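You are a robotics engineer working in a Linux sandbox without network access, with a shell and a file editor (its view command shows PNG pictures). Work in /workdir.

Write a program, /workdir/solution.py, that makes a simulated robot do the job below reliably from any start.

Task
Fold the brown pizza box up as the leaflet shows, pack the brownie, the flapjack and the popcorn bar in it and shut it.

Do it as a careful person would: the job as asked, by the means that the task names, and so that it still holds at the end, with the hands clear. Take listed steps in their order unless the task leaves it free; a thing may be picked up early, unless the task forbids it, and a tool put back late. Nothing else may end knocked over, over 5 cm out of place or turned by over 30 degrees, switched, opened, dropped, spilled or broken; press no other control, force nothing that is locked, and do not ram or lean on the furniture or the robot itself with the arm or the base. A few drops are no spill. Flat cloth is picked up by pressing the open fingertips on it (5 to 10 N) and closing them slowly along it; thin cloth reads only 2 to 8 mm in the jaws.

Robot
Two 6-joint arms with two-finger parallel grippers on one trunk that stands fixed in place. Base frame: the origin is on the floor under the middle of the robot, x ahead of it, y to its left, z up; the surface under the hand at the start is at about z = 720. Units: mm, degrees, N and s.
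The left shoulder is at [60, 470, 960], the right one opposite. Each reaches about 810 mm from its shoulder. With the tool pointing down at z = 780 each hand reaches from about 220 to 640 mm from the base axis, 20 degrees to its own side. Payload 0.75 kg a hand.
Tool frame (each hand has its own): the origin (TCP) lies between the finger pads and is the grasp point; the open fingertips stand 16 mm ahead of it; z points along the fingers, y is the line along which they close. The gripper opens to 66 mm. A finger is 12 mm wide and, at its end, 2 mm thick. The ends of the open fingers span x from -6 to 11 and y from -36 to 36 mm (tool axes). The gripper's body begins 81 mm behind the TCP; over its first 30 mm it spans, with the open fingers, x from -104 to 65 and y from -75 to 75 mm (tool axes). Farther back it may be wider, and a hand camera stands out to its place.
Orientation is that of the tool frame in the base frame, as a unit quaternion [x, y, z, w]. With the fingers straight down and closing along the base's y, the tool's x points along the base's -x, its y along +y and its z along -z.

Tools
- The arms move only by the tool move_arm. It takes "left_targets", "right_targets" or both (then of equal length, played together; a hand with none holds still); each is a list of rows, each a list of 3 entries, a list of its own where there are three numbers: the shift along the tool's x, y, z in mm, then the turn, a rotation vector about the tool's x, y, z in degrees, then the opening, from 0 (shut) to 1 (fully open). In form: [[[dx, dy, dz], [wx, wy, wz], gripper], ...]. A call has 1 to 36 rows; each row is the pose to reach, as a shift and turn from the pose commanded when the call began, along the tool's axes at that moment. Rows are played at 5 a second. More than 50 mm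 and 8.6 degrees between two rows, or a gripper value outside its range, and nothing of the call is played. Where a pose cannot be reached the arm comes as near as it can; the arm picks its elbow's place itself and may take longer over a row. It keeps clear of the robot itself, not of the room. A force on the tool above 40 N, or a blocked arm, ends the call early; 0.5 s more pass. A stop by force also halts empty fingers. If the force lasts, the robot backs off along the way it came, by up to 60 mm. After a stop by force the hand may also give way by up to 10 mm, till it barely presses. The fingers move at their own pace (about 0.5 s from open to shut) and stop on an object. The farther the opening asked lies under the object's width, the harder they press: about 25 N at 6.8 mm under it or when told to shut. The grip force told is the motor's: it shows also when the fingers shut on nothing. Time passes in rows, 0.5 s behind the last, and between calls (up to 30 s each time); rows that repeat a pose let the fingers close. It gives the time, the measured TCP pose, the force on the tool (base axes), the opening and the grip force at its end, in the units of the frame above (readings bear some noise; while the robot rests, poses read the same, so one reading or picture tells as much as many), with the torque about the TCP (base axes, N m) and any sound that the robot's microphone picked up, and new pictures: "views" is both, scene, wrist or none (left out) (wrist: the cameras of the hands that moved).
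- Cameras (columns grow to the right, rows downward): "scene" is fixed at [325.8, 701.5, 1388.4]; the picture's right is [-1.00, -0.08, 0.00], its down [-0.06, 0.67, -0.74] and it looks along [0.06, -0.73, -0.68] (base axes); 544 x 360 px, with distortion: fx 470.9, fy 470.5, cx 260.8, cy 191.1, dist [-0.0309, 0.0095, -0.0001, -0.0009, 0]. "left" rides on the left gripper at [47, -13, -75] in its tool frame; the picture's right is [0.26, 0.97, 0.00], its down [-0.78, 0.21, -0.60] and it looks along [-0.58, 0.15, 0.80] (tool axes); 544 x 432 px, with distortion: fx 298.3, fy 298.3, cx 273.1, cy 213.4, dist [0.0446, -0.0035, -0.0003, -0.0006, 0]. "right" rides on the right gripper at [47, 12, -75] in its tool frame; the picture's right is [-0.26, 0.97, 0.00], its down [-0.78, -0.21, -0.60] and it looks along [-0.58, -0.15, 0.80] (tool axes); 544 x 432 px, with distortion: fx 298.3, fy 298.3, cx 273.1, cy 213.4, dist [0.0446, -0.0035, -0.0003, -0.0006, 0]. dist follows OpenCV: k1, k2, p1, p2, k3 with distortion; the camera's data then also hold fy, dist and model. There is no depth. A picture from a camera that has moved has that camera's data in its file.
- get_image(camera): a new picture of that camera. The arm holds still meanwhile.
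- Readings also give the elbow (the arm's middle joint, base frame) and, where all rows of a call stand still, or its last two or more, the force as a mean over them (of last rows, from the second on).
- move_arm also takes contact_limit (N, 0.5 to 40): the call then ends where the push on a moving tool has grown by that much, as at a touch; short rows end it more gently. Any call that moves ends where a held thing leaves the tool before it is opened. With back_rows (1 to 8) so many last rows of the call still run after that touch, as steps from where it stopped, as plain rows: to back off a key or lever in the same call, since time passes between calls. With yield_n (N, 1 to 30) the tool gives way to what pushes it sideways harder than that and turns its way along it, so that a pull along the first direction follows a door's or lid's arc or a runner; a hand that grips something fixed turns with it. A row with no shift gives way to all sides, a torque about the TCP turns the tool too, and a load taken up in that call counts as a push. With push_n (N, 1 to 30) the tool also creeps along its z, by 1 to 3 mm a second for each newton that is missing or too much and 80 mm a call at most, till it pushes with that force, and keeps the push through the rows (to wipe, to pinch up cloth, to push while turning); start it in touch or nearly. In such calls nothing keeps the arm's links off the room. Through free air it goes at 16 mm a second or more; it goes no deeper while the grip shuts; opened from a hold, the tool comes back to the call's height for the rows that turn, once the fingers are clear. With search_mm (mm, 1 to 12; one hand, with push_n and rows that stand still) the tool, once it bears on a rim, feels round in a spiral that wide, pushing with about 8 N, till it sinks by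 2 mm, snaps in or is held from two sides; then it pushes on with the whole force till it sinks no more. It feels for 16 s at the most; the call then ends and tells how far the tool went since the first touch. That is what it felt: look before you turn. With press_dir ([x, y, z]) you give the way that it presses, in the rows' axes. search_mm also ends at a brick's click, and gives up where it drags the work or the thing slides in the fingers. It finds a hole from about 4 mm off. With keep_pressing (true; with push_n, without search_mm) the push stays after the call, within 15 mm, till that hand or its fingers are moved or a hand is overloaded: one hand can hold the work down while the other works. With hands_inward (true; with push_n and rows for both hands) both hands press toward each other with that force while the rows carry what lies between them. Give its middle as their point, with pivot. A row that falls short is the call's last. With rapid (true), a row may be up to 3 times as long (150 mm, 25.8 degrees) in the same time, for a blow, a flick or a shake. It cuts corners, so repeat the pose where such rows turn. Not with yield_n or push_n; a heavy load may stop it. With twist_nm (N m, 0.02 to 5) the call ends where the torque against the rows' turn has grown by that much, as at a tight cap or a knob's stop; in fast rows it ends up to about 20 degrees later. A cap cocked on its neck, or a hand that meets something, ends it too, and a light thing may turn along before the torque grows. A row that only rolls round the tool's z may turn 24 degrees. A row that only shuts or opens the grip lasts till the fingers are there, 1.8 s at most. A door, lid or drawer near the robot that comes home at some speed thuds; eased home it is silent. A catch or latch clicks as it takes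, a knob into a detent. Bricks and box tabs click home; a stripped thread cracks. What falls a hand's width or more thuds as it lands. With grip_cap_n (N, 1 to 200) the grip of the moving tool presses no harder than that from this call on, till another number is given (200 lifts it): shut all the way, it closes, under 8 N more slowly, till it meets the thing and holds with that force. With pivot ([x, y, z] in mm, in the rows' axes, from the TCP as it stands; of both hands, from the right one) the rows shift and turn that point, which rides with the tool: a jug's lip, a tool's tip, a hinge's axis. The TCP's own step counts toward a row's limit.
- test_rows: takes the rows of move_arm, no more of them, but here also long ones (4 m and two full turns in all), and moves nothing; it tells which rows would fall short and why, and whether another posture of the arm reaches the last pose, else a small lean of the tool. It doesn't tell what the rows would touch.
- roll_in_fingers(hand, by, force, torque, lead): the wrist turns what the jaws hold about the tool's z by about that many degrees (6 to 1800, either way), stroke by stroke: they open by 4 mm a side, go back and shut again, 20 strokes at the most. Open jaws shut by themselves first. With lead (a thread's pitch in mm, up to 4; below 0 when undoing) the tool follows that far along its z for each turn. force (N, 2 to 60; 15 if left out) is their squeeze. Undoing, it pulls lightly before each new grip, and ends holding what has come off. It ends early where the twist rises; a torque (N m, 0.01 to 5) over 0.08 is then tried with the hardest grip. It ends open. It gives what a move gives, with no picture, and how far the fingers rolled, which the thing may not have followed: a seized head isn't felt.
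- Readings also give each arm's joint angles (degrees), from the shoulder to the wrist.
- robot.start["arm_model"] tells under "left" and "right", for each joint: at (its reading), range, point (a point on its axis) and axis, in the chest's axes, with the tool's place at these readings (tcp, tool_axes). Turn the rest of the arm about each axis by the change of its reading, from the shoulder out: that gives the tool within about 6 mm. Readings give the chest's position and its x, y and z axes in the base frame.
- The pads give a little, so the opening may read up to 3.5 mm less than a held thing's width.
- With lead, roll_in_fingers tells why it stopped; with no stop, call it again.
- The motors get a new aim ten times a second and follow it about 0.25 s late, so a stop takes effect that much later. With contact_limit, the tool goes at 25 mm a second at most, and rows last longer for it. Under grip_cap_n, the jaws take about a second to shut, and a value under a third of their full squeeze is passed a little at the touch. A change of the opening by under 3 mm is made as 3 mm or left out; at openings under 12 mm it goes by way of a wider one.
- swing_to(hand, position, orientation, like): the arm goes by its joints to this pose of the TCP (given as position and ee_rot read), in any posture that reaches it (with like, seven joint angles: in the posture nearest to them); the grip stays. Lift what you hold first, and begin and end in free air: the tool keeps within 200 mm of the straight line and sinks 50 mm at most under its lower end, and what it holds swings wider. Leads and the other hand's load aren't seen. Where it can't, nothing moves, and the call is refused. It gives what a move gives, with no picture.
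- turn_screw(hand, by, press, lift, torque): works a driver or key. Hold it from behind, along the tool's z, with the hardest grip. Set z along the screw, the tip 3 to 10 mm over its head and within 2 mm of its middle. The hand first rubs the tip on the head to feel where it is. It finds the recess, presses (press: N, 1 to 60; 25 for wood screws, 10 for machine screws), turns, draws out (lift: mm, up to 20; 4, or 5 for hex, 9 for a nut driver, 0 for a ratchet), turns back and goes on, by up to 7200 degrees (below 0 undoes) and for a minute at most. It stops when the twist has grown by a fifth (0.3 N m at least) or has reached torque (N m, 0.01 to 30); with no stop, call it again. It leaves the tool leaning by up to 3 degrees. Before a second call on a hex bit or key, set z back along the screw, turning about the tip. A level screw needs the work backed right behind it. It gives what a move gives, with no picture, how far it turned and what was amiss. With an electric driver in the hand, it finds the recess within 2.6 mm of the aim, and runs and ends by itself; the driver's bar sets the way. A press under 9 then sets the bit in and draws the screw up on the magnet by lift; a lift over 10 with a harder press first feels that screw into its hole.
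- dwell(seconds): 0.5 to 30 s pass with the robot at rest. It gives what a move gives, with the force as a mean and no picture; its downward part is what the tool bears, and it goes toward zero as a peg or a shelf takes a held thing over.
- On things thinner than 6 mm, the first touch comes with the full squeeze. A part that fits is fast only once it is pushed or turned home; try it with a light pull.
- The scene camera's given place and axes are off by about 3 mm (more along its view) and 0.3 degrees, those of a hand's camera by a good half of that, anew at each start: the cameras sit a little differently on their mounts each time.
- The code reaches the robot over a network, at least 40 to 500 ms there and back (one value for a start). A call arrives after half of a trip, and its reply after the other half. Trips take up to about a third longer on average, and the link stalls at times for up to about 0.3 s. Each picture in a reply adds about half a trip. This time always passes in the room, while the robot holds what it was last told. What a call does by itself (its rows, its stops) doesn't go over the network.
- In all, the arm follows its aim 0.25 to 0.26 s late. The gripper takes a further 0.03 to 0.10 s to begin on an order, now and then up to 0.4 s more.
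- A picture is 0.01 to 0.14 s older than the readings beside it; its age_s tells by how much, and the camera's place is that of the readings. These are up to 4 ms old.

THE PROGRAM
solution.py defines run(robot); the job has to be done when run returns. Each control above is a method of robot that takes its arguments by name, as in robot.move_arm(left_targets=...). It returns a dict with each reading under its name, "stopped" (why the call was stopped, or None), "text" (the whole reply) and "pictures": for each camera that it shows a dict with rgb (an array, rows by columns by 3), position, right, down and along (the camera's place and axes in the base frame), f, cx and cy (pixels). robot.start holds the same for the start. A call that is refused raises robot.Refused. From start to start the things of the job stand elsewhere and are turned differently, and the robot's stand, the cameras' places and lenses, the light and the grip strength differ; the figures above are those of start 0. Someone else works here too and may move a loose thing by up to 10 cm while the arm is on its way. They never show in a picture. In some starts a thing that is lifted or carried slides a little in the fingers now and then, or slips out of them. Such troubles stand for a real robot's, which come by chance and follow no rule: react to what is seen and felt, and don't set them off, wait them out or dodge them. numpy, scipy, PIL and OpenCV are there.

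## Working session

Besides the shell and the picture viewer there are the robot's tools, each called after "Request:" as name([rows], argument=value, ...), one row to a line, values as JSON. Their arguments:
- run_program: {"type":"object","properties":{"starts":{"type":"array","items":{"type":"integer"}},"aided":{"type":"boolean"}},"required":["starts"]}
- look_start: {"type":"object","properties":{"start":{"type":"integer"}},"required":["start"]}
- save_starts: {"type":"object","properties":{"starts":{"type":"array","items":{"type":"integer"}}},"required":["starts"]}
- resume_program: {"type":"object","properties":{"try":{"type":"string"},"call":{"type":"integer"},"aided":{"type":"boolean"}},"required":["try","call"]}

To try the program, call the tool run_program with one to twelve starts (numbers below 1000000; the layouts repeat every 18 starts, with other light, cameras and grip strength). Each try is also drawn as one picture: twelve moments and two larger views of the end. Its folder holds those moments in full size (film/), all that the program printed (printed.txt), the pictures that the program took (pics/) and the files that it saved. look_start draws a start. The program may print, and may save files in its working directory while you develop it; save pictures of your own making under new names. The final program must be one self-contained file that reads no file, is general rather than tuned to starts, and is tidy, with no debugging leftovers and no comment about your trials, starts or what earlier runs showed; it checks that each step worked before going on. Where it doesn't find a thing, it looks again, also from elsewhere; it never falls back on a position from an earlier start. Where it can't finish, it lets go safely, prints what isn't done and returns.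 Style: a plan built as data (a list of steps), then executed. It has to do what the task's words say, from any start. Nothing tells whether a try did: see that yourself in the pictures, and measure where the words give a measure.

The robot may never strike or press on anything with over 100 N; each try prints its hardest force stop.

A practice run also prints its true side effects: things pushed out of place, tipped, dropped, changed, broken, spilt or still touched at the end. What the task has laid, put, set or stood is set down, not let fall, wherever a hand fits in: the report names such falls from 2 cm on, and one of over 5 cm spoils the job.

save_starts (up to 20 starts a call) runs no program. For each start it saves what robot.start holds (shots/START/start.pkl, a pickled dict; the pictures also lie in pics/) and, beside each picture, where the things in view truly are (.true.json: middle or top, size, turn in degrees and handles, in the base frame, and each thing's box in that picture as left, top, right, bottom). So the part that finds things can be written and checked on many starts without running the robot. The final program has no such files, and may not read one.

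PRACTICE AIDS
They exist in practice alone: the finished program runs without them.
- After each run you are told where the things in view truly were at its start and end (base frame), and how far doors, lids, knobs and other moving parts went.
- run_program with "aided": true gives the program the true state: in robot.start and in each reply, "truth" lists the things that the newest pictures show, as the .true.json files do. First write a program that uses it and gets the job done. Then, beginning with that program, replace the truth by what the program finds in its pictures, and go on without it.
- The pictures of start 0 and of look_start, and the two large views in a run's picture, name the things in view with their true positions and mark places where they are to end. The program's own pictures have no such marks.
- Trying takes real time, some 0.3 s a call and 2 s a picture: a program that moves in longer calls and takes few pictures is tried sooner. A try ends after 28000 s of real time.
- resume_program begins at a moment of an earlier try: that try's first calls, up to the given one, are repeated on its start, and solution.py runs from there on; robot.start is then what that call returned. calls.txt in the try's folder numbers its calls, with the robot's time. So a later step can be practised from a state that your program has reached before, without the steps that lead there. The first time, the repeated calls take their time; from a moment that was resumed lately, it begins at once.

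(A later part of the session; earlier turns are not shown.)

Request:
run_program(starts=[36,37,38,40,41,42,44,45,48,49,50,52], aided=true)

```text
start 36: the program ran to its end; ended at 1558 s after 575 calls; force stops 0; side effects: none; picture: runs/033_start36/film.png
truly, at the start (base frame, mm): brown pizza box middle [369.0, -119.0, 721.0], turned -165.0 degrees; brownie middle [451.0, 268.0, 736.0], turned -119.0 degrees; brown pizza box inside top [370.0, -121.0, 723.0], turned -165.0 degrees; flapjack middle [511.0, 232.0, 736.0], turned -123.0 degrees; popcorn bar middle [571.0, 196.0, 736.0], turned -120.0 degrees; small baking tray middle [511.0, 232.0, 723.0], turned -121.0 degrees; brown pizza box right side middle [262.0, -149.0, 721.0], turned to 0.0 degrees (shut 90.0, open 0.0); brown pizza box front wall middle [339.0, -7.0, 721.0], turned to -0.0 degrees (shut 90.0, open 0.0); brown pizza box back wall middle [400.0, -231.0, 721.0], turned to -0.0 degrees (shut 90.0, open 0.0); brown pizza box right front ear middle [231.0, -35.0, 721.0], turned to -0.0 degrees (shut 90.0, open 0.0); brown pizza box right back ear middle [293.0, -260.0, 721.0], turned to 0.0 degrees (shut 90.0, open 0.0); brown pizza box wall top middle [331.0, 20.0, 721.0], turned to -0.0 degrees (shut 90.0, open 0.0); brown pizza box left side middle [477.0, -90.0, 721.0], turned to 0.0 degrees (shut 90.0, open 0.0); brown pizza box inner wall middle [324.0, 46.0, 721.0], turned to 0.0 degrees (shut 90.0, open 0.0); brown pizza box left front ear middle [445.0, 23.0, 721.0], turned to -0.0 degrees (shut 90.0, open 0.0); brown pizza box left back ear middle [507.0, -202.0, 721.0], turned to 0.0 degrees (shut 90.0, open 0.0)
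truly, at the end (base frame, mm): brown pizza box wall top middle [414.0, 37.0, 771.0], turned to 80.8 degrees (shut 90.0, open 0.0); brown pizza box lid flap middle [414.0, 29.0, 756.0], turned to 88.5 degrees (shut 90.0, open 0.0); brown pizza box front wall middle [415.0, 41.0, 746.0], turned to 89.5 degrees (shut 90.0, open 0.0); brown pizza box inner wall middle [414.0, 34.0, 747.0], turned to 98.3 degrees (shut 90.0, open 0.0); brown pizza box lid middle [408.0, -58.0, 773.0], turned to 90.8 degrees (shut 90.0, open 0.0); brown pizza box left lid wing middle [486.0, -60.0, 755.0], turned to 101.9 degrees (shut 90.0, open 0.0); brown pizza box right lid wing middle [327.0, -49.0, 754.0], turned to 92.6 degrees (shut 90.0, open 0.0); brown pizza box left side middle [495.0, -57.0, 746.0], turned to 89.6 degrees (shut 90.0, open 0.0); brown pizza box right side middle [322.0, -45.0, 746.0], turned to 89.6 degrees (shut 90.0, open 0.0); small baking tray middle [511.0, 232.0, 723.0], turned -121.0 degrees; leaflet middle [692.0, -143.0, 853.0], turned -100.0 degrees
truly, parts that move: brown pizza box right side turns from 90 (shut) to 0 (open) degrees: 0 at the start, 0 to 147.3 on the way, 89.6 at the end; brown pizza box front wall turns from 90 (shut) to 0 (open) degrees: -0 at the start, -1 to 90.5 on the way, 89.5 at the end; brown pizza box back wall turns from 90 (shut) to 0 (open) degrees: -0 at the start, -0.7 to 90.7 on the way, 87.3 at the end; brown pizza box right front ear turns from 90 (shut) to 0 (open) degrees: -0 at the start, -30.2 to 165.1 on the way, 89.6 at the end; brown pizza box right back ear turns from 90 (shut) to 0 (open) degrees: 0 at the start, -30.2 to 172 on the way, 90.4 at the end; brown pizza box wall top turns from 90 (shut)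 to 0 (open) degrees: -0 at the start, -0 to 98.4 on the way, 80.8 at the end; brown pizza box left side turns from 90 (shut) to 0 (open) degrees: 0 at the start, 0 to 159.3 on the way, 89.6 at the end; brown pizza box inner wall turns from 90 (shut) to 0 (open) degrees: 0 at the start, -1.4 to 109.1 on the way, 98.3 at the end

start 37: the program ran to its end; ended at 1664 s after 646 calls; force stops 3, the hardest at 47 N; side effects: none; picture: runs/033_start37/film.png
truly, at the start (base frame, mm): brown pizza box middle [275.0, -86.0, 721.0], turned -162.0 degrees; brownie middle [420.0, 151.0, 736.0], turned -5.0 degrees; brown pizza box inside top [275.0, -88.0, 723.0], turned -162.0 degrees; flapjack middle [429.0, 220.0, 736.0], turned -9.0 degrees; popcorn bar middle [438.0, 290.0, 736.0], turned -6.0 degrees; small baking tray middle [429.0, 220.0, 723.0], turned -7.0 degrees; brown pizza box left side middle [380.0, -52.0, 721.0], turned to 0.0 degrees (shut 90.0, open 0.0); brown pizza box back wall middle [311.0, -197.0, 721.0], turned to -0.0 degrees (shut 90.0, open 0.0); brown pizza box left back ear middle [416.0, -162.0, 721.0], turned to 0.0 degrees (shut 90.0, open 0.0); brown pizza box left front ear middle [344.0, 60.0, 721.0], turned to -0.0 degrees (shut 90.0, open 0.0); brown pizza box front wall middle [238.0, 24.0, 721.0], turned to -0.0 degrees (shut 90.0, open 0.0); brown pizza box inner wall middle [221.0, 77.0, 721.0], turned to 0.0 degrees (shut 90.0, open 0.0); brown pizza box right back ear middle [205.0, -231.0, 721.0], turned to 0.0 degrees (shut 90.0, open 0.0); brown pizza box wall top middle [230.0, 51.0, 721.0], turned to -0.0 degrees (shut 90.0, open 0.0); brown pizza box lid middle [345.0, -302.0, 721.0],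 turned to 0.0 degrees (shut 90.0, open 0.0); brown pizza box left lid wing middle [442.0, -274.0, 721.0], turned to 0.0 degrees (shut 90.0, open 0.0)
truly, at the end (base frame, mm): brown pizza box inside top [389.0, -22.0, 723.0], turned 178.0 degrees; brown pizza box wall top middle [391.0, 68.0, 771.0], turned to 83.8 degrees (shut 90.0, open 0.0); brown pizza box lid flap middle [391.0, 60.0, 750.0], turned to 87.2 degrees (shut 90.0, open 0.0); brown pizza box front wall middle [391.0, 71.0, 746.0], turned to 89.5 degrees (shut 90.0, open 0.0); brown pizza box inner wall middle [391.0, 64.0, 747.0], turned to 95.3 degrees (shut 90.0, open 0.0); brown pizza box lid middle [389.0, -28.0, 771.0], turned to 92.5 degrees (shut 90.0, open 0.0); brown pizza box right lid wing middle [308.0, -22.0, 751.0], turned to 93.6 degrees (shut 90.0, open 0.0); small baking tray middle [429.0, 220.0, 723.0], turned -7.0 degrees; brown pizza box left lid wing middle [470.0, -26.0, 751.0], turned to 92.8 degrees (shut 90.0, open 0.0); brown pizza box right side middle [302.0, -18.0, 746.0], turned to 89.6 degrees (shut 90.0, open 0.0); brown pizza box left side middle [475.0, -23.0, 746.0], turned to 91.5 degrees (shut 90.0, open 0.0); brown pizza box back wall middle [387.0, -113.0, 746.0], turned to 87.5 degrees (shut 90.0, open 0.0); leaflet middle [653.0, -162.0, 853.0], turned -78.0 degrees
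truly, parts that move: brown pizza box left side turns from 90 (shut) to 0 (open) degrees: 0 at the start, 0 to 160 on the way, 91.5 at the end; brown pizza box back wall turns from 90 (shut) to 0 (open) degrees: -0 at the start, -0.2 to 90.6 on the way, 87.5 at the end; brown pizza box left back ear turns from 90 (shut) to 0 (open) degrees: 0 at the start, -75.6 to 172 on the way, 93.4 at the end; brown pizza box left front ear turns from 90 (shut) to 0 (open) degrees: -0 at the start, -75.7 to 160.6 on the way, 89.6 at the end; brown pizza box front wall turns from 90 (shut) to 0 (open) degrees: -0 at the start, -0.2 to 90.5 on the way, 89.5 at the end; brown pizza box inner wall turns from 90 (shut) to 0 (open) degrees: 0 at the start, -1.3 to 109.9 on the way, 95.3 at the end; brown pizza box right back ear turns from 90 (shut) to 0 (open) degrees: 0 at the start, -54.6 to 167.6 on the way, 89.4 at the end; brown pizza box wall top turns from 90 (shut) to 0 (open) degrees: -0 at the start, -0 to 98.5 on the way, 83.8 at the end

start 38: the program ran to its end; ended at 1621 s after 635 calls; force stops 1, the hardest at 40 N; side effects: none; picture: runs/033_start38/film.png
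truly, at the start (base frame, mm): brown pizza box middle [298.0, -31.0, 721.0], turned 176.0 degrees; brownie middle [450.0, 343.0, 736.0], turned 71.0 degrees; brown pizza box inside top [298.0, -33.0, 723.0], turned 176.0 degrees; flapjack middle [385.0, 369.0, 736.0], turned 67.0 degrees; popcorn bar middle [319.0, 394.0, 736.0], turned 70.0 degrees; brown pizza box front wall middle [306.0, 85.0, 721.0], turned to -0.0 degrees (shut 90.0, open 0.0); brown pizza box wall top middle [308.0, 113.0, 721.0], turned to -0.0 degrees (shut 90.0, open 0.0); brown pizza box right side middle [187.0, -24.0, 721.0], turned to 0.0 degrees (shut 90.0, open 0.0); brown pizza box inner wall middle [309.0, 140.0, 721.0], turned to 0.0 degrees (shut 90.0, open 0.0); small baking tray middle [385.0, 369.0, 723.0], turned 69.0 degrees; brown pizza box left front ear middle [417.0, 79.0, 721.0], turned to -0.0 degrees (shut 90.0, open 0.0); brown pizza box left side middle [409.0, -39.0, 721.0], turned to 0.0 degrees (shut 90.0, open 0.0); brown pizza box back wall middle [291.0, -147.0, 721.0], turned to -0.0 degrees (shut 90.0, open 0.0); brown pizza box right back ear middle [180.0, -140.0, 721.0], turned to 0.0 degrees (shut 90.0, open 0.0); brown pizza box left back ear middle [401.0, -154.0, 721.0], turned to 0.0 degrees (shut 90.0, open 0.0); brown pizza box lid middle [283.0, -258.0, 721.0], turned to 0.0 degrees (shut 90.0, open 0.0)
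truly, at the end (base frame, mm): brown pizza box wall top middle [373.0, 37.0, 771.0], turned to 81.4 degrees (shut 90.0, open 0.0); brown pizza box lid flap middle [374.0, 28.0, 764.0], turned to 90.0 degrees (shut 90.0, open 0.0); brown pizza box front wall middle [373.0, 40.0, 746.0], turned to 89.5 degrees (shut 90.0, open 0.0); brown pizza box inner wall middle [374.0, 33.0, 747.0], turned to 97.7 degrees (shut 90.0, open 0.0); brown pizza box lid middle [379.0, -59.0, 777.0], turned to 88.4 degrees (shut 90.0, open 0.0); brown pizza box left lid wing middle [460.0, -49.0, 759.0], turned to 92.7 degrees (shut 90.0, open 0.0); brown pizza box right lid wing middle [298.0, -59.0, 759.0], turned to 93.6 degrees (shut 90.0, open 0.0); brown pizza box left side middle [465.0, -46.0, 746.0], turned to 91.2 degrees (shut 90.0, open 0.0); brown pizza box right side middle [292.0, -57.0, 746.0], turned to 89.6 degrees (shut 90.0, open 0.0); leaflet middle [622.0, 17.0, 853.0], turned -98.0 degrees; small baking tray middle [385.0, 369.0, 723.0], turned 69.0 degrees
truly, parts that move: brown pizza box front wall turns from 90 (shut) to 0 (open) degrees: -0 at the start, -0.1 to 90.6 on the way, 89.5 at the end; brown pizza box wall top turns from 90 (shut) to 0 (open) degrees: -0 at the start, -0 to 98 on the way, 81.4 at the end; brown pizza box right side turns from 90 (shut) to 0 (open) degrees: 0 at the start, 0 to 149.6 on the way, 89.6 at the end; brown pizza box inner wall turns from 90 (shut) to 0 (open) degrees: 0 at the start, 0 to 108.8 on the way, 97.7 at the end; brown pizza box left front ear turns from 90 (shut) to 0 (open) degrees: -0 at the start, -27.9 to 170.8 on the way, 89.6 at the end; brown pizza box left side turns from 90 (shut) to 0 (open) degrees: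 0 at the start, 0 to 146.4 on the way, 91.2 at the end; brown pizza box back wall turns from 90 (shut) to 0 (open) degrees: -0 at the start, -0.4 to 90.7 on the way, 87.1 at the end; brown pizza box right back ear turns from 90 (shut) to 0 (open) degrees: 0 at the start, -39.9 to 171.4 on the way, 89.4 at the end

start 40: the program ran to its end; ended at 1361 s after 498 calls; force stops 0; side effects: none; picture: runs/033_start40/film.png
truly, at the start (base frame, mm): brown pizza box middle [357.0, -245.0, 721.0], turned -166.0 degrees; brownie middle [484.0, 246.0, 736.0], turned 162.0 degrees; brown pizza box inside top [357.0, -247.0, 723.0], turned -166.0 degrees; flapjack middle [460.0, 180.0, 736.0], turned 158.0 degrees; popcorn bar middle [436.0, 114.0, 736.0], turned 161.0 degrees; small baking tray middle [460.0, 180.0, 723.0], turned 160.0 degrees; brown pizza box front wall middle [329.0, -133.0, 721.0], turned to -0.0 degrees (shut 90.0, open 0.0); brown pizza box wall top middle [322.0, -106.0, 721.0], turned to -0.0 degrees (shut 90.0, open 0.0); brown pizza box inner wall middle [315.0, -79.0, 721.0], turned to 0.0 degrees (shut 90.0, open 0.0); brown pizza box left front ear middle [436.0, -105.0, 721.0], turned to -0.0 degrees (shut 90.0, open 0.0); brown pizza box left side middle [464.0, -219.0, 721.0], turned to 0.0 degrees (shut 90.0, open 0.0); brown pizza box right side middle [249.0, -272.0, 721.0], turned to 0.0 degrees (shut 90.0, open 0.0); brown pizza box back wall middle [385.0, -358.0, 721.0], turned to -0.0 degrees (shut 90.0, open 0.0); brown pizza box left back ear middle [492.0, -331.0, 721.0], turned to 0.0 degrees (shut 90.0, open 0.0); brown pizza box right back ear middle [277.0, -384.0, 721.0], turned to 0.0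 degrees (shut 90.0, open 0.0); leaflet middle [668.0, -218.0, 853.0], turned -80.0 degrees
truly, at the end (base frame, mm): brown pizza box inside top [361.0, -54.0, 723.0], turned 178.0 degrees; brown pizza box wall top middle [365.0, 37.0, 771.0], turned to 81.7 degrees (shut 90.0, open 0.0); brown pizza box lid flap middle [365.0, 28.0, 752.0], turned to 87.6 degrees (shut 90.0, open 0.0); brown pizza box front wall middle [365.0, 40.0, 746.0], turned to 89.5 degrees (shut 90.0, open 0.0); brown pizza box inner wall middle [365.0, 33.0, 747.0], turned to 97.4 degrees (shut 90.0, open 0.0); brown pizza box lid middle [361.0, -59.0, 771.0], turned to 92.0 degrees (shut 90.0, open 0.0); brown pizza box left lid wing middle [443.0, -59.0, 752.0], turned to 91.8 degrees (shut 90.0, open 0.0); brown pizza box right lid wing middle [280.0, -52.0, 752.0], turned to 91.0 degrees (shut 90.0, open 0.0); brown pizza box left side middle [447.0, -55.0, 746.0], turned to 91.5 degrees (shut 90.0, open 0.0); brown pizza box right side middle [275.0, -48.0, 746.0], turned to 89.6 degrees (shut 90.0, open 0.0); small baking tray middle [460.0, 180.0, 723.0], turned 160.0 degrees; brown pizza box back wall middle [358.0, -144.0, 746.0], turned to 87.4 degrees (shut 90.0, open 0.0); leaflet middle [668.0, -218.0, 853.0], turned -80.0 degrees
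truly, parts that move: brown pizza box front wall turns from 90 (shut) to 0 (open) degrees: -0 at the start, -0.1 to 90.5 on the way, 89.5 at the end; brown pizza box wall top turns from 90 (shut) to 0 (open) degrees: -0 at the start, -0 to 98.2 on the way, 81.7 at the end; brown pizza box inner wall turns from 90 (shut) to 0 (open) degrees: 0 at the start, -1.2 to 108.1 on the way, 97.4 at the end; brown pizza box left front ear turns from 90 (shut) to 0 (open) degrees: -0 at the start, -24.9 to 158.4 on the way, 89.6 at the end; brown pizza box left side turns from 90 (shut) to 0 (open) degrees: 0 at the start, 0 to 145.1 on the way, 91.5 at the end; brown pizza box right side turns from 90 (shut) to 0 (open) degrees: 0 at the start, 0 to 155.8 on the way, 89.6 at the end; brown pizza box back wall turns from 90 (shut) to 0 (open) degrees: -0 at the start, -0.9 to 90.6 on the way, 87.4 at the end; brown pizza box left back ear turns from 90 (shut) to 0 (open) degrees: 0 at the start, -24.8 to 172 on the way, 93.8 at the end

start 41: the program ran to its end; ended at 1625 s after 648 calls; force stops 0; side effects: none; picture: runs/033_start41/film.png
truly, at the start (base frame, mm): brown pizza box middle [291.0, -183.0, 721.0], turned -160.0 degrees; brownie middle [431.0, 243.0, 736.0], turned 135.0 degrees; brown pizza box inside top [292.0, -184.0, 723.0], turned -160.0 degrees; flapjack middle [380.0, 195.0, 736.0], turned 131.0 degrees; popcorn bar middle [329.0, 147.0, 736.0], turned 134.0 degrees; brown pizza box left side middle [395.0, -145.0, 721.0], turned to 0.0 degrees (shut 90.0, open 0.0); small baking tray middle [380.0, 195.0, 723.0], turned 133.0 degrees; brown pizza box front wall middle [251.0, -74.0, 721.0], turned to -0.0 degrees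 (shut 90.0, open 0.0); brown pizza box left front ear middle [355.0, -34.0, 721.0], turned to -0.0 degrees (shut 90.0, open 0.0); brown pizza box wall top middle [241.0, -48.0, 721.0], turned to -0.0 degrees (shut 90.0, open 0.0); brown pizza box back wall middle [331.0, -292.0, 721.0], turned to -0.0 degrees (shut 90.0, open 0.0); brown pizza box inner wall middle [232.0, -22.0, 721.0], turned to 0.0 degrees (shut 90.0, open 0.0); brown pizza box left back ear middle [435.0, -253.0, 721.0], turned to 0.0 degrees (shut 90.0, open 0.0); brown pizza box right back ear middle [227.0, -330.0, 721.0], turned to 0.0 degrees (shut 90.0, open 0.0); leaflet middle [620.0, -258.0, 853.0], turned -96.0 degrees; brown pizza box lid middle [369.0, -396.0, 721.0], turned to 0.0 degrees (shut 90.0, open 0.0)
truly, at the end (base frame, mm): popcorn bar middle [402.0, -15.0, 735.0], turned 1.0 degrees; brown pizza box wall top middle [397.0, 33.0, 771.0], turned to 82.2 degrees (shut 90.0, open 0.0); brown pizza box lid flap middle [397.0, 25.0, 764.0], turned to 90.0 degrees (shut 90.0, open 0.0); brown pizza box front wall middle [397.0, 37.0, 746.0], turned to 89.5 degrees (shut 90.0, open 0.0); brown pizza box inner wall middle [397.0, 30.0, 747.0], turned to 96.9 degrees (shut 90.0, open 0.0); brown pizza box lid middle [398.0, -63.0, 777.0], turned to 88.3 degrees (shut 90.0, open 0.0); brown pizza box right lid wing middle [317.0, -59.0, 759.0], turned to 91.8 degrees (shut 90.0, open 0.0); brown pizza box left lid wing middle [479.0, -57.0, 759.0], turned to 92.0 degrees (shut 90.0, open 0.0); brown pizza box right side middle [311.0, -56.0, 746.0], turned to 89.6 degrees (shut 90.0, open 0.0); brown pizza box left side middle [484.0, -54.0, 746.0], turned to 91.4 degrees (shut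 90.0, open 0.0); small baking tray middle [380.0, 195.0, 723.0], turned 133.0 degrees; brown pizza box back wall middle [399.0, -148.0, 746.0], turned to 87.1 degrees (shut 90.0, open 0.0); leaflet middle [620.0, -258.0, 853.0], turned -96.0 degrees
truly, parts that move: brown pizza box left side turns from 90 (shut) to 0 (open) degrees: 0 at the start, 0 to 158.2 on the way, 91.4 at the end; brown pizza box front wall turns from 90 (shut) to 0 (open) degrees: -0 at the start, -0.2 to 90.6 on the way, 89.5 at the end; brown pizza box left front ear turns from 90 (shut) to 0 (open) degrees: -0 at the start, -69.9 to 163.9 on the way, 89.6 at the end; brown pizza box wall top turns from 90 (shut) to 0 (open) degrees: -0 at the start, -0 to 98.2 on the way, 82.2 at the end; brown pizza box back wall turns from 90 (shut) to 0 (open) degrees: -0 at the start, -0.5 to 90.6 on the way, 87.1 at the end; brown pizza box inner wall turns from 90 (shut) to 0 (open) degrees: 0 at the start, -1.3 to 107.1 on the way, 96.9 at the end; brown pizza box left back ear turns from 90 (shut) to 0 (open) degrees: 0 at the start, -69.9 to 172 on the way, 93 at the end; brown pizza box right back ear turns from 90 (shut) to 0 (open) degrees: 0 at the start, -27.9 to 172 on the way, 89.5 at the end

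start 42: the program ran to its end; ended at 1331 s after 504 calls; force stops 0; side effects: none; picture: runs/033_start42/film.png
truly, at the start (base frame, mm): brown pizza box middle [306.0, -83.0, 721.0], turned -153.0 degrees; brownie middle [392.0, 375.0, 736.0], turned 109.0 degrees; brown pizza box inside top [307.0, -85.0, 723.0], turned -153.0 degrees; flapjack middle [325.0, 355.0, 736.0], turned 104.0 degrees; popcorn bar middle [258.0, 335.0, 736.0], turned 107.0 degrees; brown pizza box front wall middle [253.0, 20.0, 721.0], turned to -0.0 degrees (shut 90.0, open 0.0); brown pizza box wall top middle [240.0, 45.0, 721.0], turned to -0.0 degrees (shut 90.0, open 0.0); brown pizza box inner wall middle [228.0, 69.0, 721.0], turned to 0.0 degrees (shut 90.0, open 0.0); brown pizza box left front ear middle [351.0, 72.0, 721.0], turned to -0.0 degrees (shut 90.0, open 0.0); brown pizza box left side middle [405.0, -33.0, 721.0], turned to 0.0 degrees (shut 90.0, open 0.0); brown pizza box right side middle [207.0, -134.0, 721.0], turned to 0.0 degrees (shut 90.0, open 0.0); brown pizza box back wall middle [359.0, -187.0, 721.0], turned to -0.0 degrees (shut 90.0, open 0.0); brown pizza box left back ear middle [458.0, -136.0, 721.0], turned to 0.0 degrees (shut 90.0, open 0.0); brown pizza box right back ear middle [260.0, -237.0, 721.0], turned to 0.0 degrees (shut 90.0, open 0.0); small baking tray middle [325.0, 355.0, 723.0], turned 106.0 degrees; leaflet middle [609.0, -11.0, 853.0], turned -82.0 degrees
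truly, at the end (base frame, mm): brown pizza box middle [365.0, -105.0, 721.0], turned -155.0 degrees; brownie middle [392.0, 375.0, 736.0], turned 109.0 degrees; brown pizza box inside top [366.0, -106.0, 723.0], turned -155.0 degrees; flapjack middle [325.0, 355.0, 736.0], turned 104.0 degrees; popcorn bar middle [258.0, 335.0, 736.0], turned 107.0 degrees; brown pizza box left back ear middle [459.0, -165.0, 745.0], turned to 76.6 degrees (shut 90.0, open 0.0); brown pizza box left side middle [442.0, -68.0, 746.0], turned to 91.6 degrees (shut 90.0, open 0.0); brown pizza box back wall middle [415.0, -210.0, 722.0], turned to 0.5 degrees (shut 90.0, open 0.0); brown pizza box left front ear middle [378.0, 0.0, 745.0], turned to 89.6 degrees (shut 90.0, open 0.0); brown pizza box left lid wing middle [528.0, -268.0, 772.0], turned to 102.3 degrees (shut 90.0, open 0.0); leaflet middle [611.0, -10.0, 853.0], turned -82.0 degrees; brown pizza box right back ear middle [351.0, -216.0, 747.0], turned to 76.1 degrees (shut 90.0, open 0.0); brown pizza box wall top middle [327.0, -25.0, 771.0], turned to 80.3 degrees (shut 90.0, open 0.0); brown pizza box inner wall middle [329.0, -28.0, 747.0], turned to 98.7 degrees (shut 90.0, open 0.0); brown pizza box front wall middle [326.0, -22.0, 746.0], turned to 89.5 degrees (shut 90.0, open 0.0); brown pizza box right side middle [286.0, -142.0, 746.0], turned to 88.7 degrees (shut 90.0, open 0.0)
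truly, parts that move: brown pizza box front wall turns from 90 (shut) to 0 (open) degrees: -0 at the start, -0.1 to 90.5 on the way, 89.5 at the end; brown pizza box wall top turns from 90 (shut) to 0 (open) degrees: -0 at the start, -0.1 to 97.5 on the way, 80.3 at the end; brown pizza box inner wall turns from 90 (shut) to 0 (open) degrees: 0 at the start, -1.3 to 109.2 on the way, 98.7 at the end; brown pizza box left front ear turns from 90 (shut) to 0 (open) degrees: -0 at the start, -73.6 to 157.8 on the way, 89.6 at the end; brown pizza box left side turns from 90 (shut) to 0 (open) degrees: 0 at the start, 0 to 159.4 on the way, 91.6 at the end; brown pizza box right side turns from 90 (shut) to 0 (open) degrees: 0 at the start, 0 to 156.2 on the way, 88.7 at the end; brown pizza box back wall turns from 90 (shut) to 0 (open) degrees: -0 at the start, -0.7 to 0.8 on the way, 0.5 at the end; brown pizza box left back ear turns from 90 (shut) to 0 (open) degrees: 0 at the start, -73.5 to 172 on the way, 76.6 at the end
FAILED 10

start 44: the program ran to its end; ended at 1367 s after 563 calls; force stops 0; side effects: none; picture: runs/033_start44/film.png
truly, at the start (base frame, mm): brown pizza box middle [327.0, -141.0, 721.0], turned 154.0 degrees; brownie middle [302.0, 289.0, 736.0], turned -130.0 degrees; brown pizza box inside top [327.0, -142.0, 723.0], turned 154.0 degrees; flapjack middle [354.0, 242.0, 736.0], turned -134.0 degrees; popcorn bar middle [406.0, 196.0, 736.0], turned -131.0 degrees; brown pizza box left front ear middle [479.0, -84.0, 721.0], turned to -0.0 degrees (shut 90.0, open 0.0); brown pizza box front wall middle [379.0, -36.0, 721.0], turned to -0.0 degrees (shut 90.0, open 0.0); brown pizza box left side middle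 [427.0, -190.0, 721.0], turned to 0.0 degrees (shut 90.0, open 0.0); brown pizza box wall top middle [391.0, -11.0, 721.0], turned to -0.0 degrees (shut 90.0, open 0.0); brown pizza box inner wall middle [403.0, 13.0, 721.0], turned to 0.0 degrees (shut 90.0, open 0.0); leaflet middle [632.0, -166.0, 853.0], turned -88.0 degrees; brown pizza box right front ear middle [280.0, 14.0, 721.0], turned to -0.0 degrees (shut 90.0, open 0.0); brown pizza box right side middle [228.0, -91.0, 721.0], turned to 0.0 degrees (shut 90.0, open 0.0); brown pizza box left back ear middle [376.0, -294.0, 721.0], turned to 0.0 degrees (shut 90.0, open 0.0); brown pizza box back wall middle [276.0, -245.0, 721.0], turned to -0.0 degrees (shut 90.0, open 0.0); small baking tray middle [354.0, 242.0, 723.0], turned -132.0 degrees
truly, at the end (base frame, mm): brown pizza box wall top middle [432.0, 94.0, 771.0], turned to 86.6 degrees (shut 90.0, open 0.0); brown pizza box lid flap middle [432.0, 86.0, 755.0], turned to 88.3 degrees (shut 90.0, open 0.0); brown pizza box front wall middle [432.0, 98.0, 746.0], turned to 89.4 degrees (shut 90.0, open 0.0); brown pizza box inner wall middle [432.0, 90.0, 747.0], turned to 92.5 degrees (shut 90.0, open 0.0); brown pizza box lid middle [435.0, -2.0, 773.0], turned to 91.0 degrees (shut 90.0, open 0.0); brown pizza box right lid wing middle [355.0, 0.0, 754.0], turned to 94.8 degrees (shut 90.0, open 0.0); brown pizza box left lid wing middle [516.0, 5.0, 754.0], turned to 92.2 degrees (shut 90.0, open 0.0); brown pizza box right side middle [348.0, 3.0, 746.0], turned to 89.6 degrees (shut 90.0, open 0.0); brown pizza box left side middle [521.0, 9.0, 746.0], turned to 91.4 degrees (shut 90.0, open 0.0); small baking tray middle [354.0, 242.0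, 723.0], turned -132.0 degrees; brown pizza box back wall middle [438.0, -87.0, 746.0], turned to 87.3 degrees (shut 90.0, open 0.0); leaflet middle [632.0, -166.0, 853.0], turned -88.0 degrees
truly, parts that move: brown pizza box left front ear turns from 90 (shut) to 0 (open) degrees: -0 at the start, -61.4 to 162.5 on the way, 89.6 at the end; brown pizza box front wall turns from 90 (shut) to 0 (open) degrees: -0 at the start, -0.8 to 90.5 on the way, 89.4 at the end; brown pizza box left side turns from 90 (shut) to 0 (open) degrees: 0 at the start, 0 to 155.7 on the way, 91.4 at the end; brown pizza box wall top turns from 90 (shut) to 0 (open) degrees: -0 at the start, -0.2 to 97.5 on the way, 86.6 at the end; brown pizza box inner wall turns from 90 (shut) to 0 (open) degrees: 0 at the start, -1.4 to 108.3 on the way, 92.5 at the end; brown pizza box right front ear turns from 90 (shut) to 0 (open) degrees: -0 at the start, -28 to 158.3 on the way, 89.6 at the end; brown pizza box right side turns from 90 (shut) to 0 (open) degrees: 0 at the start, 0 to 146.8 on the way, 89.6 at the end; brown pizza box left back ear turns from 90 (shut) to 0 (open) degrees: 0 at the start, -61.3 to 172 on the way, 92.8 at the end

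start 45: the program ran to its end; ended at 1517 s after 623 calls; force stops 0; side effects: none; picture: runs/033_start45/film.png
truly, at the start (base frame, mm): brown pizza box middle [382.0, -154.0, 721.0], turned 170.0 degrees; brownie middle [358.0, 233.0, 736.0], turned -87.0 degrees; brown pizza box inside top [381.0, -156.0, 723.0], turned 170.0 degrees; flapjack middle [428.0, 234.0, 736.0], turned -91.0 degrees; popcorn bar middle [498.0, 235.0, 736.0], turned -88.0 degrees; brown pizza box right side middle [272.0, -134.0, 721.0], turned to 0.0 degrees (shut 90.0, open 0.0); brown pizza box front wall middle [403.0, -40.0, 721.0], turned to -0.0 degrees (shut 90.0, open 0.0); brown pizza box right front ear middle [294.0, -19.0, 721.0], turned to -0.0 degrees (shut 90.0, open 0.0); brown pizza box wall top middle [408.0, -13.0, 721.0], turned to -0.0 degrees (shut 90.0, open 0.0); brown pizza box inner wall middle [413.0, 14.0, 721.0], turned to 0.0 degrees (shut 90.0, open 0.0); small baking tray middle [428.0, 234.0, 723.0], turned -89.0 degrees; brown pizza box left side middle [491.0, -174.0, 721.0], turned to 0.0 degrees (shut 90.0, open 0.0); brown pizza box back wall middle [361.0, -269.0, 721.0], turned to -0.0 degrees (shut 90.0, open 0.0); brown pizza box right back ear middle [252.0, -248.0, 721.0], turned to 0.0 degrees (shut 90.0, open 0.0); brown pizza box left front ear middle [512.0, -59.0, 721.0], turned to -0.0 degrees (shut 90.0, open 0.0); brown pizza box left back ear middle [470.0, -288.0, 721.0], turned to 0.0 degrees (shut 90.0, open 0.0)
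truly, at the end (base frame, mm): brown pizza box middle [400.0, -20.0, 721.0], turned -179.0 degrees; brown pizza box inside top [400.0, -22.0, 723.0], turned -179.0 degrees; brown pizza box wall top middle [399.0, 68.0, 771.0], turned to 88.2 degrees (shut 90.0, open 0.0); brown pizza box lid flap middle [399.0, 60.0, 751.0], turned to 87.3 degrees (shut 90.0, open 0.0); brown pizza box front wall middle [399.0, 71.0, 746.0], turned to 89.4 degrees (shut 90.0, open 0.0); brown pizza box inner wall middle [399.0, 64.0, 747.0], turned to 90.9 degrees (shut 90.0, open 0.0); brown pizza box lid middle [400.0, -28.0, 771.0], turned to 92.4 degrees (shut 90.0, open 0.0); brown pizza box right lid wing middle [319.0, -25.0, 752.0], turned to 92.7 degrees (shut 90.0, open 0.0); brown pizza box left lid wing middle [478.0, -23.0, 752.0], turned to 102.1 degrees (shut 90.0, open 0.0); brown pizza box right side middle [313.0, -21.0, 746.0], turned to 89.6 degrees (shut 90.0, open 0.0); brown pizza box left side middle [486.0, -19.0, 746.0], turned to 91.1 degrees (shut 90.0, open 0.0); small baking tray middle [428.0, 234.0, 723.0], turned -89.0 degrees; brown pizza box back wall middle [401.0, -113.0, 746.0], turned to 87.5 degrees (shut 90.0, open 0.0); leaflet middle [701.0, -20.0, 853.0], turned -101.0 degrees
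truly, parts that move: brown pizza box right side turns from 90 (shut) to 0 (open) degrees: 0 at the start, 0 to 147.1 on the way, 89.6 at the end; brown pizza box front wall turns from 90 (shut) to 0 (open) degrees: -0 at the start, -0.9 to 90.5 on the way, 89.4 at the end; brown pizza box right front ear turns from 90 (shut) to 0 (open) degrees: -0 at the start, -29.5 to 164.4 on the way, 89.6 at the end; brown pizza box wall top turns from 90 (shut) to 0 (open) degrees: -0 at the start, -0 to 97.5 on the way, 88.2 at the end; brown pizza box inner wall turns from 90 (shut) to 0 (open) degrees: 0 at the start, -1 to 109.6 on the way, 90.9 at the end; brown pizza box left side turns from 90 (shut) to 0 (open) degrees: 0 at the start, 0 to 151.1 on the way, 91.1 at the end; brown pizza box back wall turns from 90 (shut) to 0 (open) degrees: -0 at the start, -0.4 to 90.6 on the way, 87.5 at the end; brown pizza box right back ear turns from 90 (shut) to 0 (open) degrees: 0 at the start, -29.5 to 172 on the way, 90.4 at the end

start 48: the program ran to its end; ended at 1296 s after 492 calls; force stops 0; side effects: none; picture: runs/033_start48/film.png
truly, at the start (base frame, mm): brown pizza box middle [366.0, -72.0, 721.0], turned -162.0 degrees; brownie middle [421.0, 251.0, 736.0], turned 42.0 degrees; brown pizza box inside top [366.0, -74.0, 723.0], turned -162.0 degrees; flapjack middle [376.0, 305.0, 736.0], turned 38.0 degrees; popcorn bar middle [332.0, 358.0, 736.0], turned 41.0 degrees; brown pizza box right side middle [260.0, -106.0, 721.0], turned to 0.0 degrees (shut 90.0, open 0.0); brown pizza box front wall middle [330.0, 39.0, 721.0], turned to -0.0 degrees (shut 90.0, open 0.0); brown pizza box left side middle [472.0, -38.0, 721.0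], turned to 0.0 degrees (shut 90.0, open 0.0); brown pizza box back wall middle [402.0, -183.0, 721.0], turned to -0.0 degrees (shut 90.0, open 0.0); brown pizza box wall top middle [322.0, 65.0, 721.0], turned to -0.0 degrees (shut 90.0, open 0.0); brown pizza box inner wall middle [313.0, 91.0, 721.0], turned to 0.0 degrees (shut 90.0, open 0.0); small baking tray middle [376.0, 305.0, 723.0], turned 40.0 degrees; brown pizza box right back ear middle [296.0, -216.0, 721.0], turned to 0.0 degrees (shut 90.0, open 0.0); brown pizza box left front ear middle [435.0, 74.0, 721.0], turned to -0.0 degrees (shut 90.0, open 0.0); brown pizza box left back ear middle [507.0, -148.0, 721.0], turned to 0.0 degrees (shut 90.0, open 0.0); brown pizza box lid middle [436.0, -288.0, 721.0], turned to 0.0 degrees (shut 90.0, open 0.0)
truly, at the end (base frame, mm): brown pizza box inside top [386.0, -31.0, 723.0], turned -177.0 degrees; brown pizza box wall top middle [382.0, 59.0, 771.0], turned to 81.1 degrees (shut 90.0, open 0.0); brown pizza box lid flap middle [383.0, 50.0, 754.0], turned to 88.0 degrees (shut 90.0, open 0.0); brown pizza box front wall middle [382.0, 62.0, 746.0], turned to 89.5 degrees (shut 90.0, open 0.0); brown pizza box inner wall middle [382.0, 55.0, 747.0], turned to 97.9 degrees (shut 90.0, open 0.0); brown pizza box lid middle [387.0, -37.0, 772.0], turned to 91.5 degrees (shut 90.0, open 0.0); brown pizza box right lid wing middle [305.0, -37.0, 753.0], turned to 91.9 degrees (shut 90.0, open 0.0); brown pizza box left lid wing middle [469.0, -30.0, 753.0], turned to 88.9 degrees (shut 90.0, open 0.0); brown pizza box right side middle [300.0, -34.0, 746.0], turned to 89.6 degrees (shut 90.0, open 0.0); brown pizza box left side middle [472.0,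 -26.0, 746.0], turned to 91.4 degrees (shut 90.0, open 0.0); brown pizza box back wall middle [391.0, -122.0, 746.0], turned to 87.4 degrees (shut 90.0, open 0.0); small baking tray middle [376.0, 304.0, 723.0], turned 40.0 degrees; leaflet middle [693.0, -146.0, 853.0], turned -80.0 degrees
truly, parts that move: brown pizza box right side turns from 90 (shut) to 0 (open) degrees: 0 at the start, 0 to 146.8 on the way, 89.6 at the end; brown pizza box front wall turns from 90 (shut) to 0 (open) degrees: -0 at the start, -0.5 to 90.7 on the way, 89.5 at the end; brown pizza box left side turns from 90 (shut) to 0 (open) degrees: 0 at the start, 0 to 159 on the way, 91.4 at the end; brown pizza box back wall turns from 90 (shut) to 0 (open) degrees: -0 at the start, -0.3 to 90.7 on the way, 87.4 at the end; brown pizza box wall top turns from 90 (shut) to 0 (open) degrees: -0 at the start, -0.1 to 97.6 on the way, 81.1 at the end; brown pizza box inner wall turns from 90 (shut) to 0 (open) degrees: 0 at the start, 0 to 108.8 on the way, 97.9 at the end; brown pizza box right back ear turns from 90 (shut) to 0 (open) degrees: 0 at the start, -28 to 172 on the way, 89.8 at the end; brown pizza box left front ear turns from 90 (shut) to 0 (open) degrees: -0 at the start, -72.5 to 168 on the way, 89.6 at the end

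start 49: the program ran to its end; ended at 1649 s after 650 calls; force stops 1, the hardest at 40 N; side effects: none; picture: runs/033_start49/film.png
truly, at the start (base frame, mm): brown pizza box middle [370.0, -101.0, 721.0], turned -179.0 degrees; brownie middle [454.0, 145.0, 736.0], turned 4.0 degrees; brown pizza box inside top [370.0, -103.0, 723.0], turned -179.0 degrees; flapjack middle [452.0, 215.0, 736.0], turned 0.0 degrees; popcorn bar middle [450.0, 285.0, 736.0], turned 3.0 degrees; brown pizza box back wall middle [371.0, -217.0, 721.0], turned to -0.0 degrees (shut 90.0, open 0.0); brown pizza box left side middle [481.0, -100.0, 721.0], turned to 0.0 degrees (shut 90.0, open 0.0); brown pizza box left back ear middle [482.0, -215.0, 721.0], turned to 0.0 degrees (shut 90.0, open 0.0); leaflet middle [610.0, -197.0, 853.0], turned -95.0 degrees; brown pizza box front wall middle [368.0, 15.0, 721.0], turned to -0.0 degrees (shut 90.0, open 0.0); brown pizza box lid middle [373.0, -328.0, 721.0], turned to 0.0 degrees (shut 90.0, open 0.0); brown pizza box left front ear middle [479.0, 18.0, 721.0], turned to -0.0 degrees (shut 90.0, open 0.0); brown pizza box wall top middle [368.0, 43.0, 721.0], turned to -0.0 degrees (shut 90.0, open 0.0); brown pizza box left lid wing middle [474.0, -330.0, 721.0], turned to 0.0 degrees (shut 90.0, open 0.0); small baking tray middle [452.0, 215.0, 723.0], turned 2.0 degrees; brown pizza box inner wall middle [367.0, 70.0, 721.0], turned to 0.0 degrees (shut 90.0, open 0.0)
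truly, at the end (base frame, mm): brown pizza box wall top middle [381.0, 69.0, 771.0], turned to 80.2 degrees (shut 90.0, open 0.0); brown pizza box lid flap middle [381.0, 61.0, 766.0], turned to 90.3 degrees (shut 90.0, open 0.0); brown pizza box front wall middle [380.0, 73.0, 746.0], turned to 89.5 degrees (shut 90.0, open 0.0); brown pizza box inner wall middle [381.0, 66.0, 748.0], turned to 98.8 degrees (shut 90.0, open 0.0); brown pizza box lid middle [384.0, -27.0, 778.0], turned to 87.7 degrees (shut 90.0, open 0.0); brown pizza box left lid wing middle [466.0, -19.0, 760.0], turned to 89.4 degrees (shut 90.0, open 0.0); brown pizza box right lid wing middle [302.0, -25.0, 760.0], turned to 91.2 degrees (shut 90.0, open 0.0); brown pizza box left side middle [469.0, -16.0, 746.0], turned to 91.4 degrees (shut 90.0, open 0.0); small baking tray middle [452.0, 215.0, 723.0], turned 2.0 degrees; brown pizza box right side middle [297.0, -22.0, 746.0], turned to 89.6 degrees (shut 90.0, open 0.0); brown pizza box back wall middle [387.0, -112.0, 746.0], turned to 87.0 degrees (shut 90.0, open 0.0); leaflet middle [611.0, -196.0, 853.0], turned -95.0 degrees
truly, parts that move: brown pizza box back wall turns from 90 (shut) to 0 (open) degrees: -0 at the start, -0.4 to 90.6 on the way, 87 at the end; brown pizza box left side turns from 90 (shut) to 0 (open) degrees: 0 at the start, 0 to 143.6 on the way, 91.4 at the end; brown pizza box left back ear turns from 90 (shut) to 0 (open) degrees: 0 at the start, -20.6 to 172 on the way, 90.1 at the end; brown pizza box front wall turns from 90 (shut) to 0 (open) degrees: -0 at the start, -0.2 to 90.5 on the way, 89.5 at the end; brown pizza box lid turns from 90 (shut) to 0 (open) degrees: 0 at the start, -1.6 to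 92 on the way, 87.7 at the end; brown pizza box left front ear turns from 90 (shut) to 0 (open) degrees: -0 at the start, -20.6 to 163.1 on the way, 89.6 at the end; brown pizza box wall top turns from 90 (shut) to 0 (open) degrees: -0 at the start, -0 to 97.4 on the way, 80.2 at the end; brown pizza box left lid wing turns from 90 (shut) to 0 (open) degrees: 0 at the start, 0 to 153.4 on the way, 89.4 at the end

start 50: the program ran to its end; ended at 1979 s after 661 calls; force stops 0; side effects: none; picture: runs/033_start50/film.png
truly, at the start (base frame, mm): brown pizza box middle [326.0, -134.0, 721.0], turned -169.0 degrees; brownie middle [452.0, 137.0, 736.0], turned -32.0 degrees; brown pizza box inside top [326.0, -136.0, 723.0], turned -169.0 degrees; flapjack middle [491.0, 195.0, 736.0], turned -36.0 degrees; popcorn bar middle [530.0, 253.0, 736.0], turned -33.0 degrees; small baking tray middle [491.0, 195.0, 723.0], turned -34.0 degrees; brown pizza box back wall middle [348.0, -248.0, 721.0], turned to -0.0 degrees (shut 90.0, open 0.0); brown pizza box right side middle [217.0, -156.0, 721.0], turned to -0.0 degrees (shut 90.0, open 0.0); brown pizza box left side middle [435.0, -113.0, 721.0], turned to 0.0 degrees (shut 90.0, open 0.0); brown pizza box inner wall middle [293.0, 34.0, 721.0], turned to 0.0 degrees (shut 90.0, open 0.0); brown pizza box front wall middle [304.0, -20.0, 721.0], turned to -0.0 degrees (shut 90.0, open 0.0); brown pizza box left front ear middle [412.0, 2.0, 721.0], turned to -0.0 degrees (shut 90.0, open 0.0); brown pizza box wall top middle [298.0, 7.0, 721.0], turned to -0.0 degrees (shut 90.0, open 0.0); brown pizza box right back ear middle [239.0, -269.0, 721.0], turned to 0.0 degrees (shut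 90.0, open 0.0); brown pizza box left back ear middle [457.0, -227.0, 721.0], turned to 0.0 degrees (shut 90.0, open 0.0); brown pizza box lid middle [370.0, -357.0, 721.0], turned to 0.0 degrees (shut 90.0, open 0.0)
truly, at the end (base frame, mm): brown pizza box middle [397.0, -40.0, 721.0], turned -179.0 degrees; popcorn bar middle [406.0, 4.0, 735.0], turned -180.0 degrees; brown pizza box wall top middle [395.0, 49.0, 771.0], turned to 89.0 degrees (shut 90.0, open 0.0); brown pizza box lid flap middle [395.0, 40.0, 768.0], turned to 90.5 degrees (shut 90.0, open 0.0); brown pizza box front wall middle [395.0, 52.0, 746.0], turned to 89.4 degrees (shut 90.0, open 0.0); brown pizza box lid middle [397.0, -48.0, 779.0], turned to 87.1 degrees (shut 90.0, open 0.0); brown pizza box left lid wing middle [479.0, -41.0, 761.0], turned to 89.2 degrees (shut 90.0, open 0.0); brown pizza box right lid wing middle [315.0, -44.0, 761.0], turned to 90.1 degrees (shut 90.0, open 0.0); brown pizza box left side middle [483.0, -38.0, 746.0], turned to 90.8 degrees (shut 90.0, open 0.0); brown pizza box right side middle [311.0, -42.0, 746.0], turned to 90.5 degrees (shut 90.0, open 0.0); small baking tray middle [491.0, 195.0, 723.0], turned -34.0 degrees; brown pizza box back wall middle [399.0, -133.0, 746.0], turned to 86.9 degrees (shut 90.0, open 0.0); leaflet middle [664.0, -211.0, 853.0], turned -88.0 degrees
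truly, parts that move: brown pizza box back wall turns from 90 (shut) to 0 (open) degrees: -0 at the start, -0.4 to 90.9 on the way, 86.9 at the end; brown pizza box right side turns from 90 (shut) to 0 (open) degrees: -0 at the start, -0 to 146.8 on the way, 90.5 at the end; brown pizza box left side turns from 90 (shut) to 0 (open) degrees: 0 at the start, 0 to 143.9 on the way, 90.8 at the end; brown pizza box inner wall turns from 90 (shut) to 0 (open) degrees: 0 at the start, -1 to 107.4 on the way, 89 at the end; brown pizza box front wall turns from 90 (shut) to 0 (open) degrees: -0 at the start, -0.4 to 90.6 on the way, 89.4 at the end; brown pizza box left front ear turns from 90 (shut) to 0 (open) degrees: -0 at the start, -21.4 to 164.8 on the way, 89.6 at the end; brown pizza box wall top turns from 90 (shut) to 0 (open) degrees: -0 at the start, -0 to 98.2 on the way, 89 at the end; brown pizza box right back ear turns from 90 (shut) to 0 (open) degrees: 0 at the start, -28 to 172 on the way, 89.9 at the end

start 52: the program ran to its end; ended at 1650 s after 563 calls; force stops 1, the hardest at 40 N; side effects: none; picture: runs/033_start52/film.png
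truly, at the start (base frame, mm): brown pizza box middle [494.0, -207.0, 721.0], turned 172.0 degrees; brownie middle [539.0, 196.0, 736.0], turned -118.0 degrees; brown pizza box inside top [494.0, -209.0, 723.0], turned 172.0 degrees; flapjack middle [600.0, 161.0, 736.0], turned -122.0 degrees; popcorn bar middle [661.0, 126.0, 736.0], turned -119.0 degrees; brown pizza box right side middle [384.0, -190.0, 721.0], turned to 0.0 degrees (shut 90.0, open 0.0); brown pizza box right back ear middle [367.0, -305.0, 721.0], turned to 0.0 degrees (shut 90.0, open 0.0); brown pizza box right front ear middle [402.0, -74.0, 721.0], turned to -0.0 degrees (shut 90.0, open 0.0); brown pizza box back wall middle [477.0, -322.0, 721.0], turned to -0.0 degrees (shut 90.0, open 0.0); brown pizza box front wall middle [511.0, -92.0, 721.0], turned to -0.0 degrees (shut 90.0, open 0.0); brown pizza box right lid wing middle [360.0, -420.0, 721.0], turned to 0.0 degrees (shut 90.0, open 0.0); brown pizza box wall top middle [515.0, -64.0, 721.0], turned to -0.0 degrees (shut 90.0, open 0.0); brown pizza box inner wall middle [519.0, -37.0, 721.0], turned to 0.0 degrees (shut 90.0, open 0.0); brown pizza box left side middle [604.0, -223.0, 721.0], turned to 0.0 degrees (shut 90.0, open 0.0); brown pizza box lid middle [461.0, -432.0, 721.0], turned to 0.0 degrees (shut 90.0, open 0.0); brown pizza box left back ear middle [587.0, -338.0, 721.0], turned to 0.0 degrees (shut 90.0, open 0.0)
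truly, at the end (base frame, mm): brown pizza box wall top middle [444.0, 69.0, 770.0], turned to 91.1 degrees (shut 90.0, open 0.0); brown pizza box lid flap middle [443.0, 61.0, 752.0], turned to 87.6 degrees (shut 90.0, open 0.0); brown pizza box front wall middle [444.0, 72.0, 746.0], turned to 89.4 degrees (shut 90.0, open 0.0); brown pizza box inner wall middle [443.0, 65.0, 746.0], turned to 88.0 degrees (shut 90.0, open 0.0); brown pizza box lid middle [436.0, -26.0, 771.0], turned to 91.9 degrees (shut 90.0, open 0.0); brown pizza box right lid wing middle [356.0, -17.0, 752.0], turned to 93.6 degrees (shut 90.0, open 0.0); brown pizza box right side middle [351.0, -13.0, 746.0], turned to 91.2 degrees (shut 90.0, open 0.0); brown pizza box left lid wing middle [517.0, -29.0, 752.0], turned to 93.7 degrees (shut 90.0, open 0.0); brown pizza box left side middle [522.0, -26.0, 746.0], turned to 91.3 degrees (shut 90.0, open 0.0); brown pizza box back wall middle [429.0, -112.0, 746.0], turned to 87.4 degrees (shut 90.0, open 0.0); small baking tray middle [600.0, 161.0, 723.0], turned -120.0 degrees; leaflet middle [765.0, -208.0, 853.0], turned -83.0 degrees
truly, parts that move: brown pizza box right side turns from 90 (shut) to 0 (open) degrees: 0 at the start, 0 to 153.5 on the way, 91.2 at the end; brown pizza box right back ear turns from 90 (shut) to 0 (open) degrees: 0 at the start, -54.5 to 171.6 on the way, 91 at the end; brown pizza box right front ear turns from 90 (shut) to 0 (open) degrees: -0 at the start, -54.6 to 165.5 on the way, 89.6 at the end; brown pizza box back wall turns from 90 (shut) to 0 (open) degrees: -0 at the start, -0.6 to 90.8 on the way, 87.4 at the end; brown pizza box front wall turns from 90 (shut) to 0 (open) degrees: -0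 at the start, -0.1 to 90.5 on the way, 89.4 at the end; brown pizza box right lid wing turns from 90 (shut) to 0 (open) degrees: 0 at the start, 0 to 172 on the way, 93.6 at the end; brown pizza box wall top turns from 90 (shut) to 0 (open) degrees: -0 at the start, -0 to 97.6 on the way, 91.1 at the end; brown pizza box inner wall turns from 90 (shut) to 0 (open) degrees: 0 at the start, 0 to 109.8 on the way, 88 at the end
```

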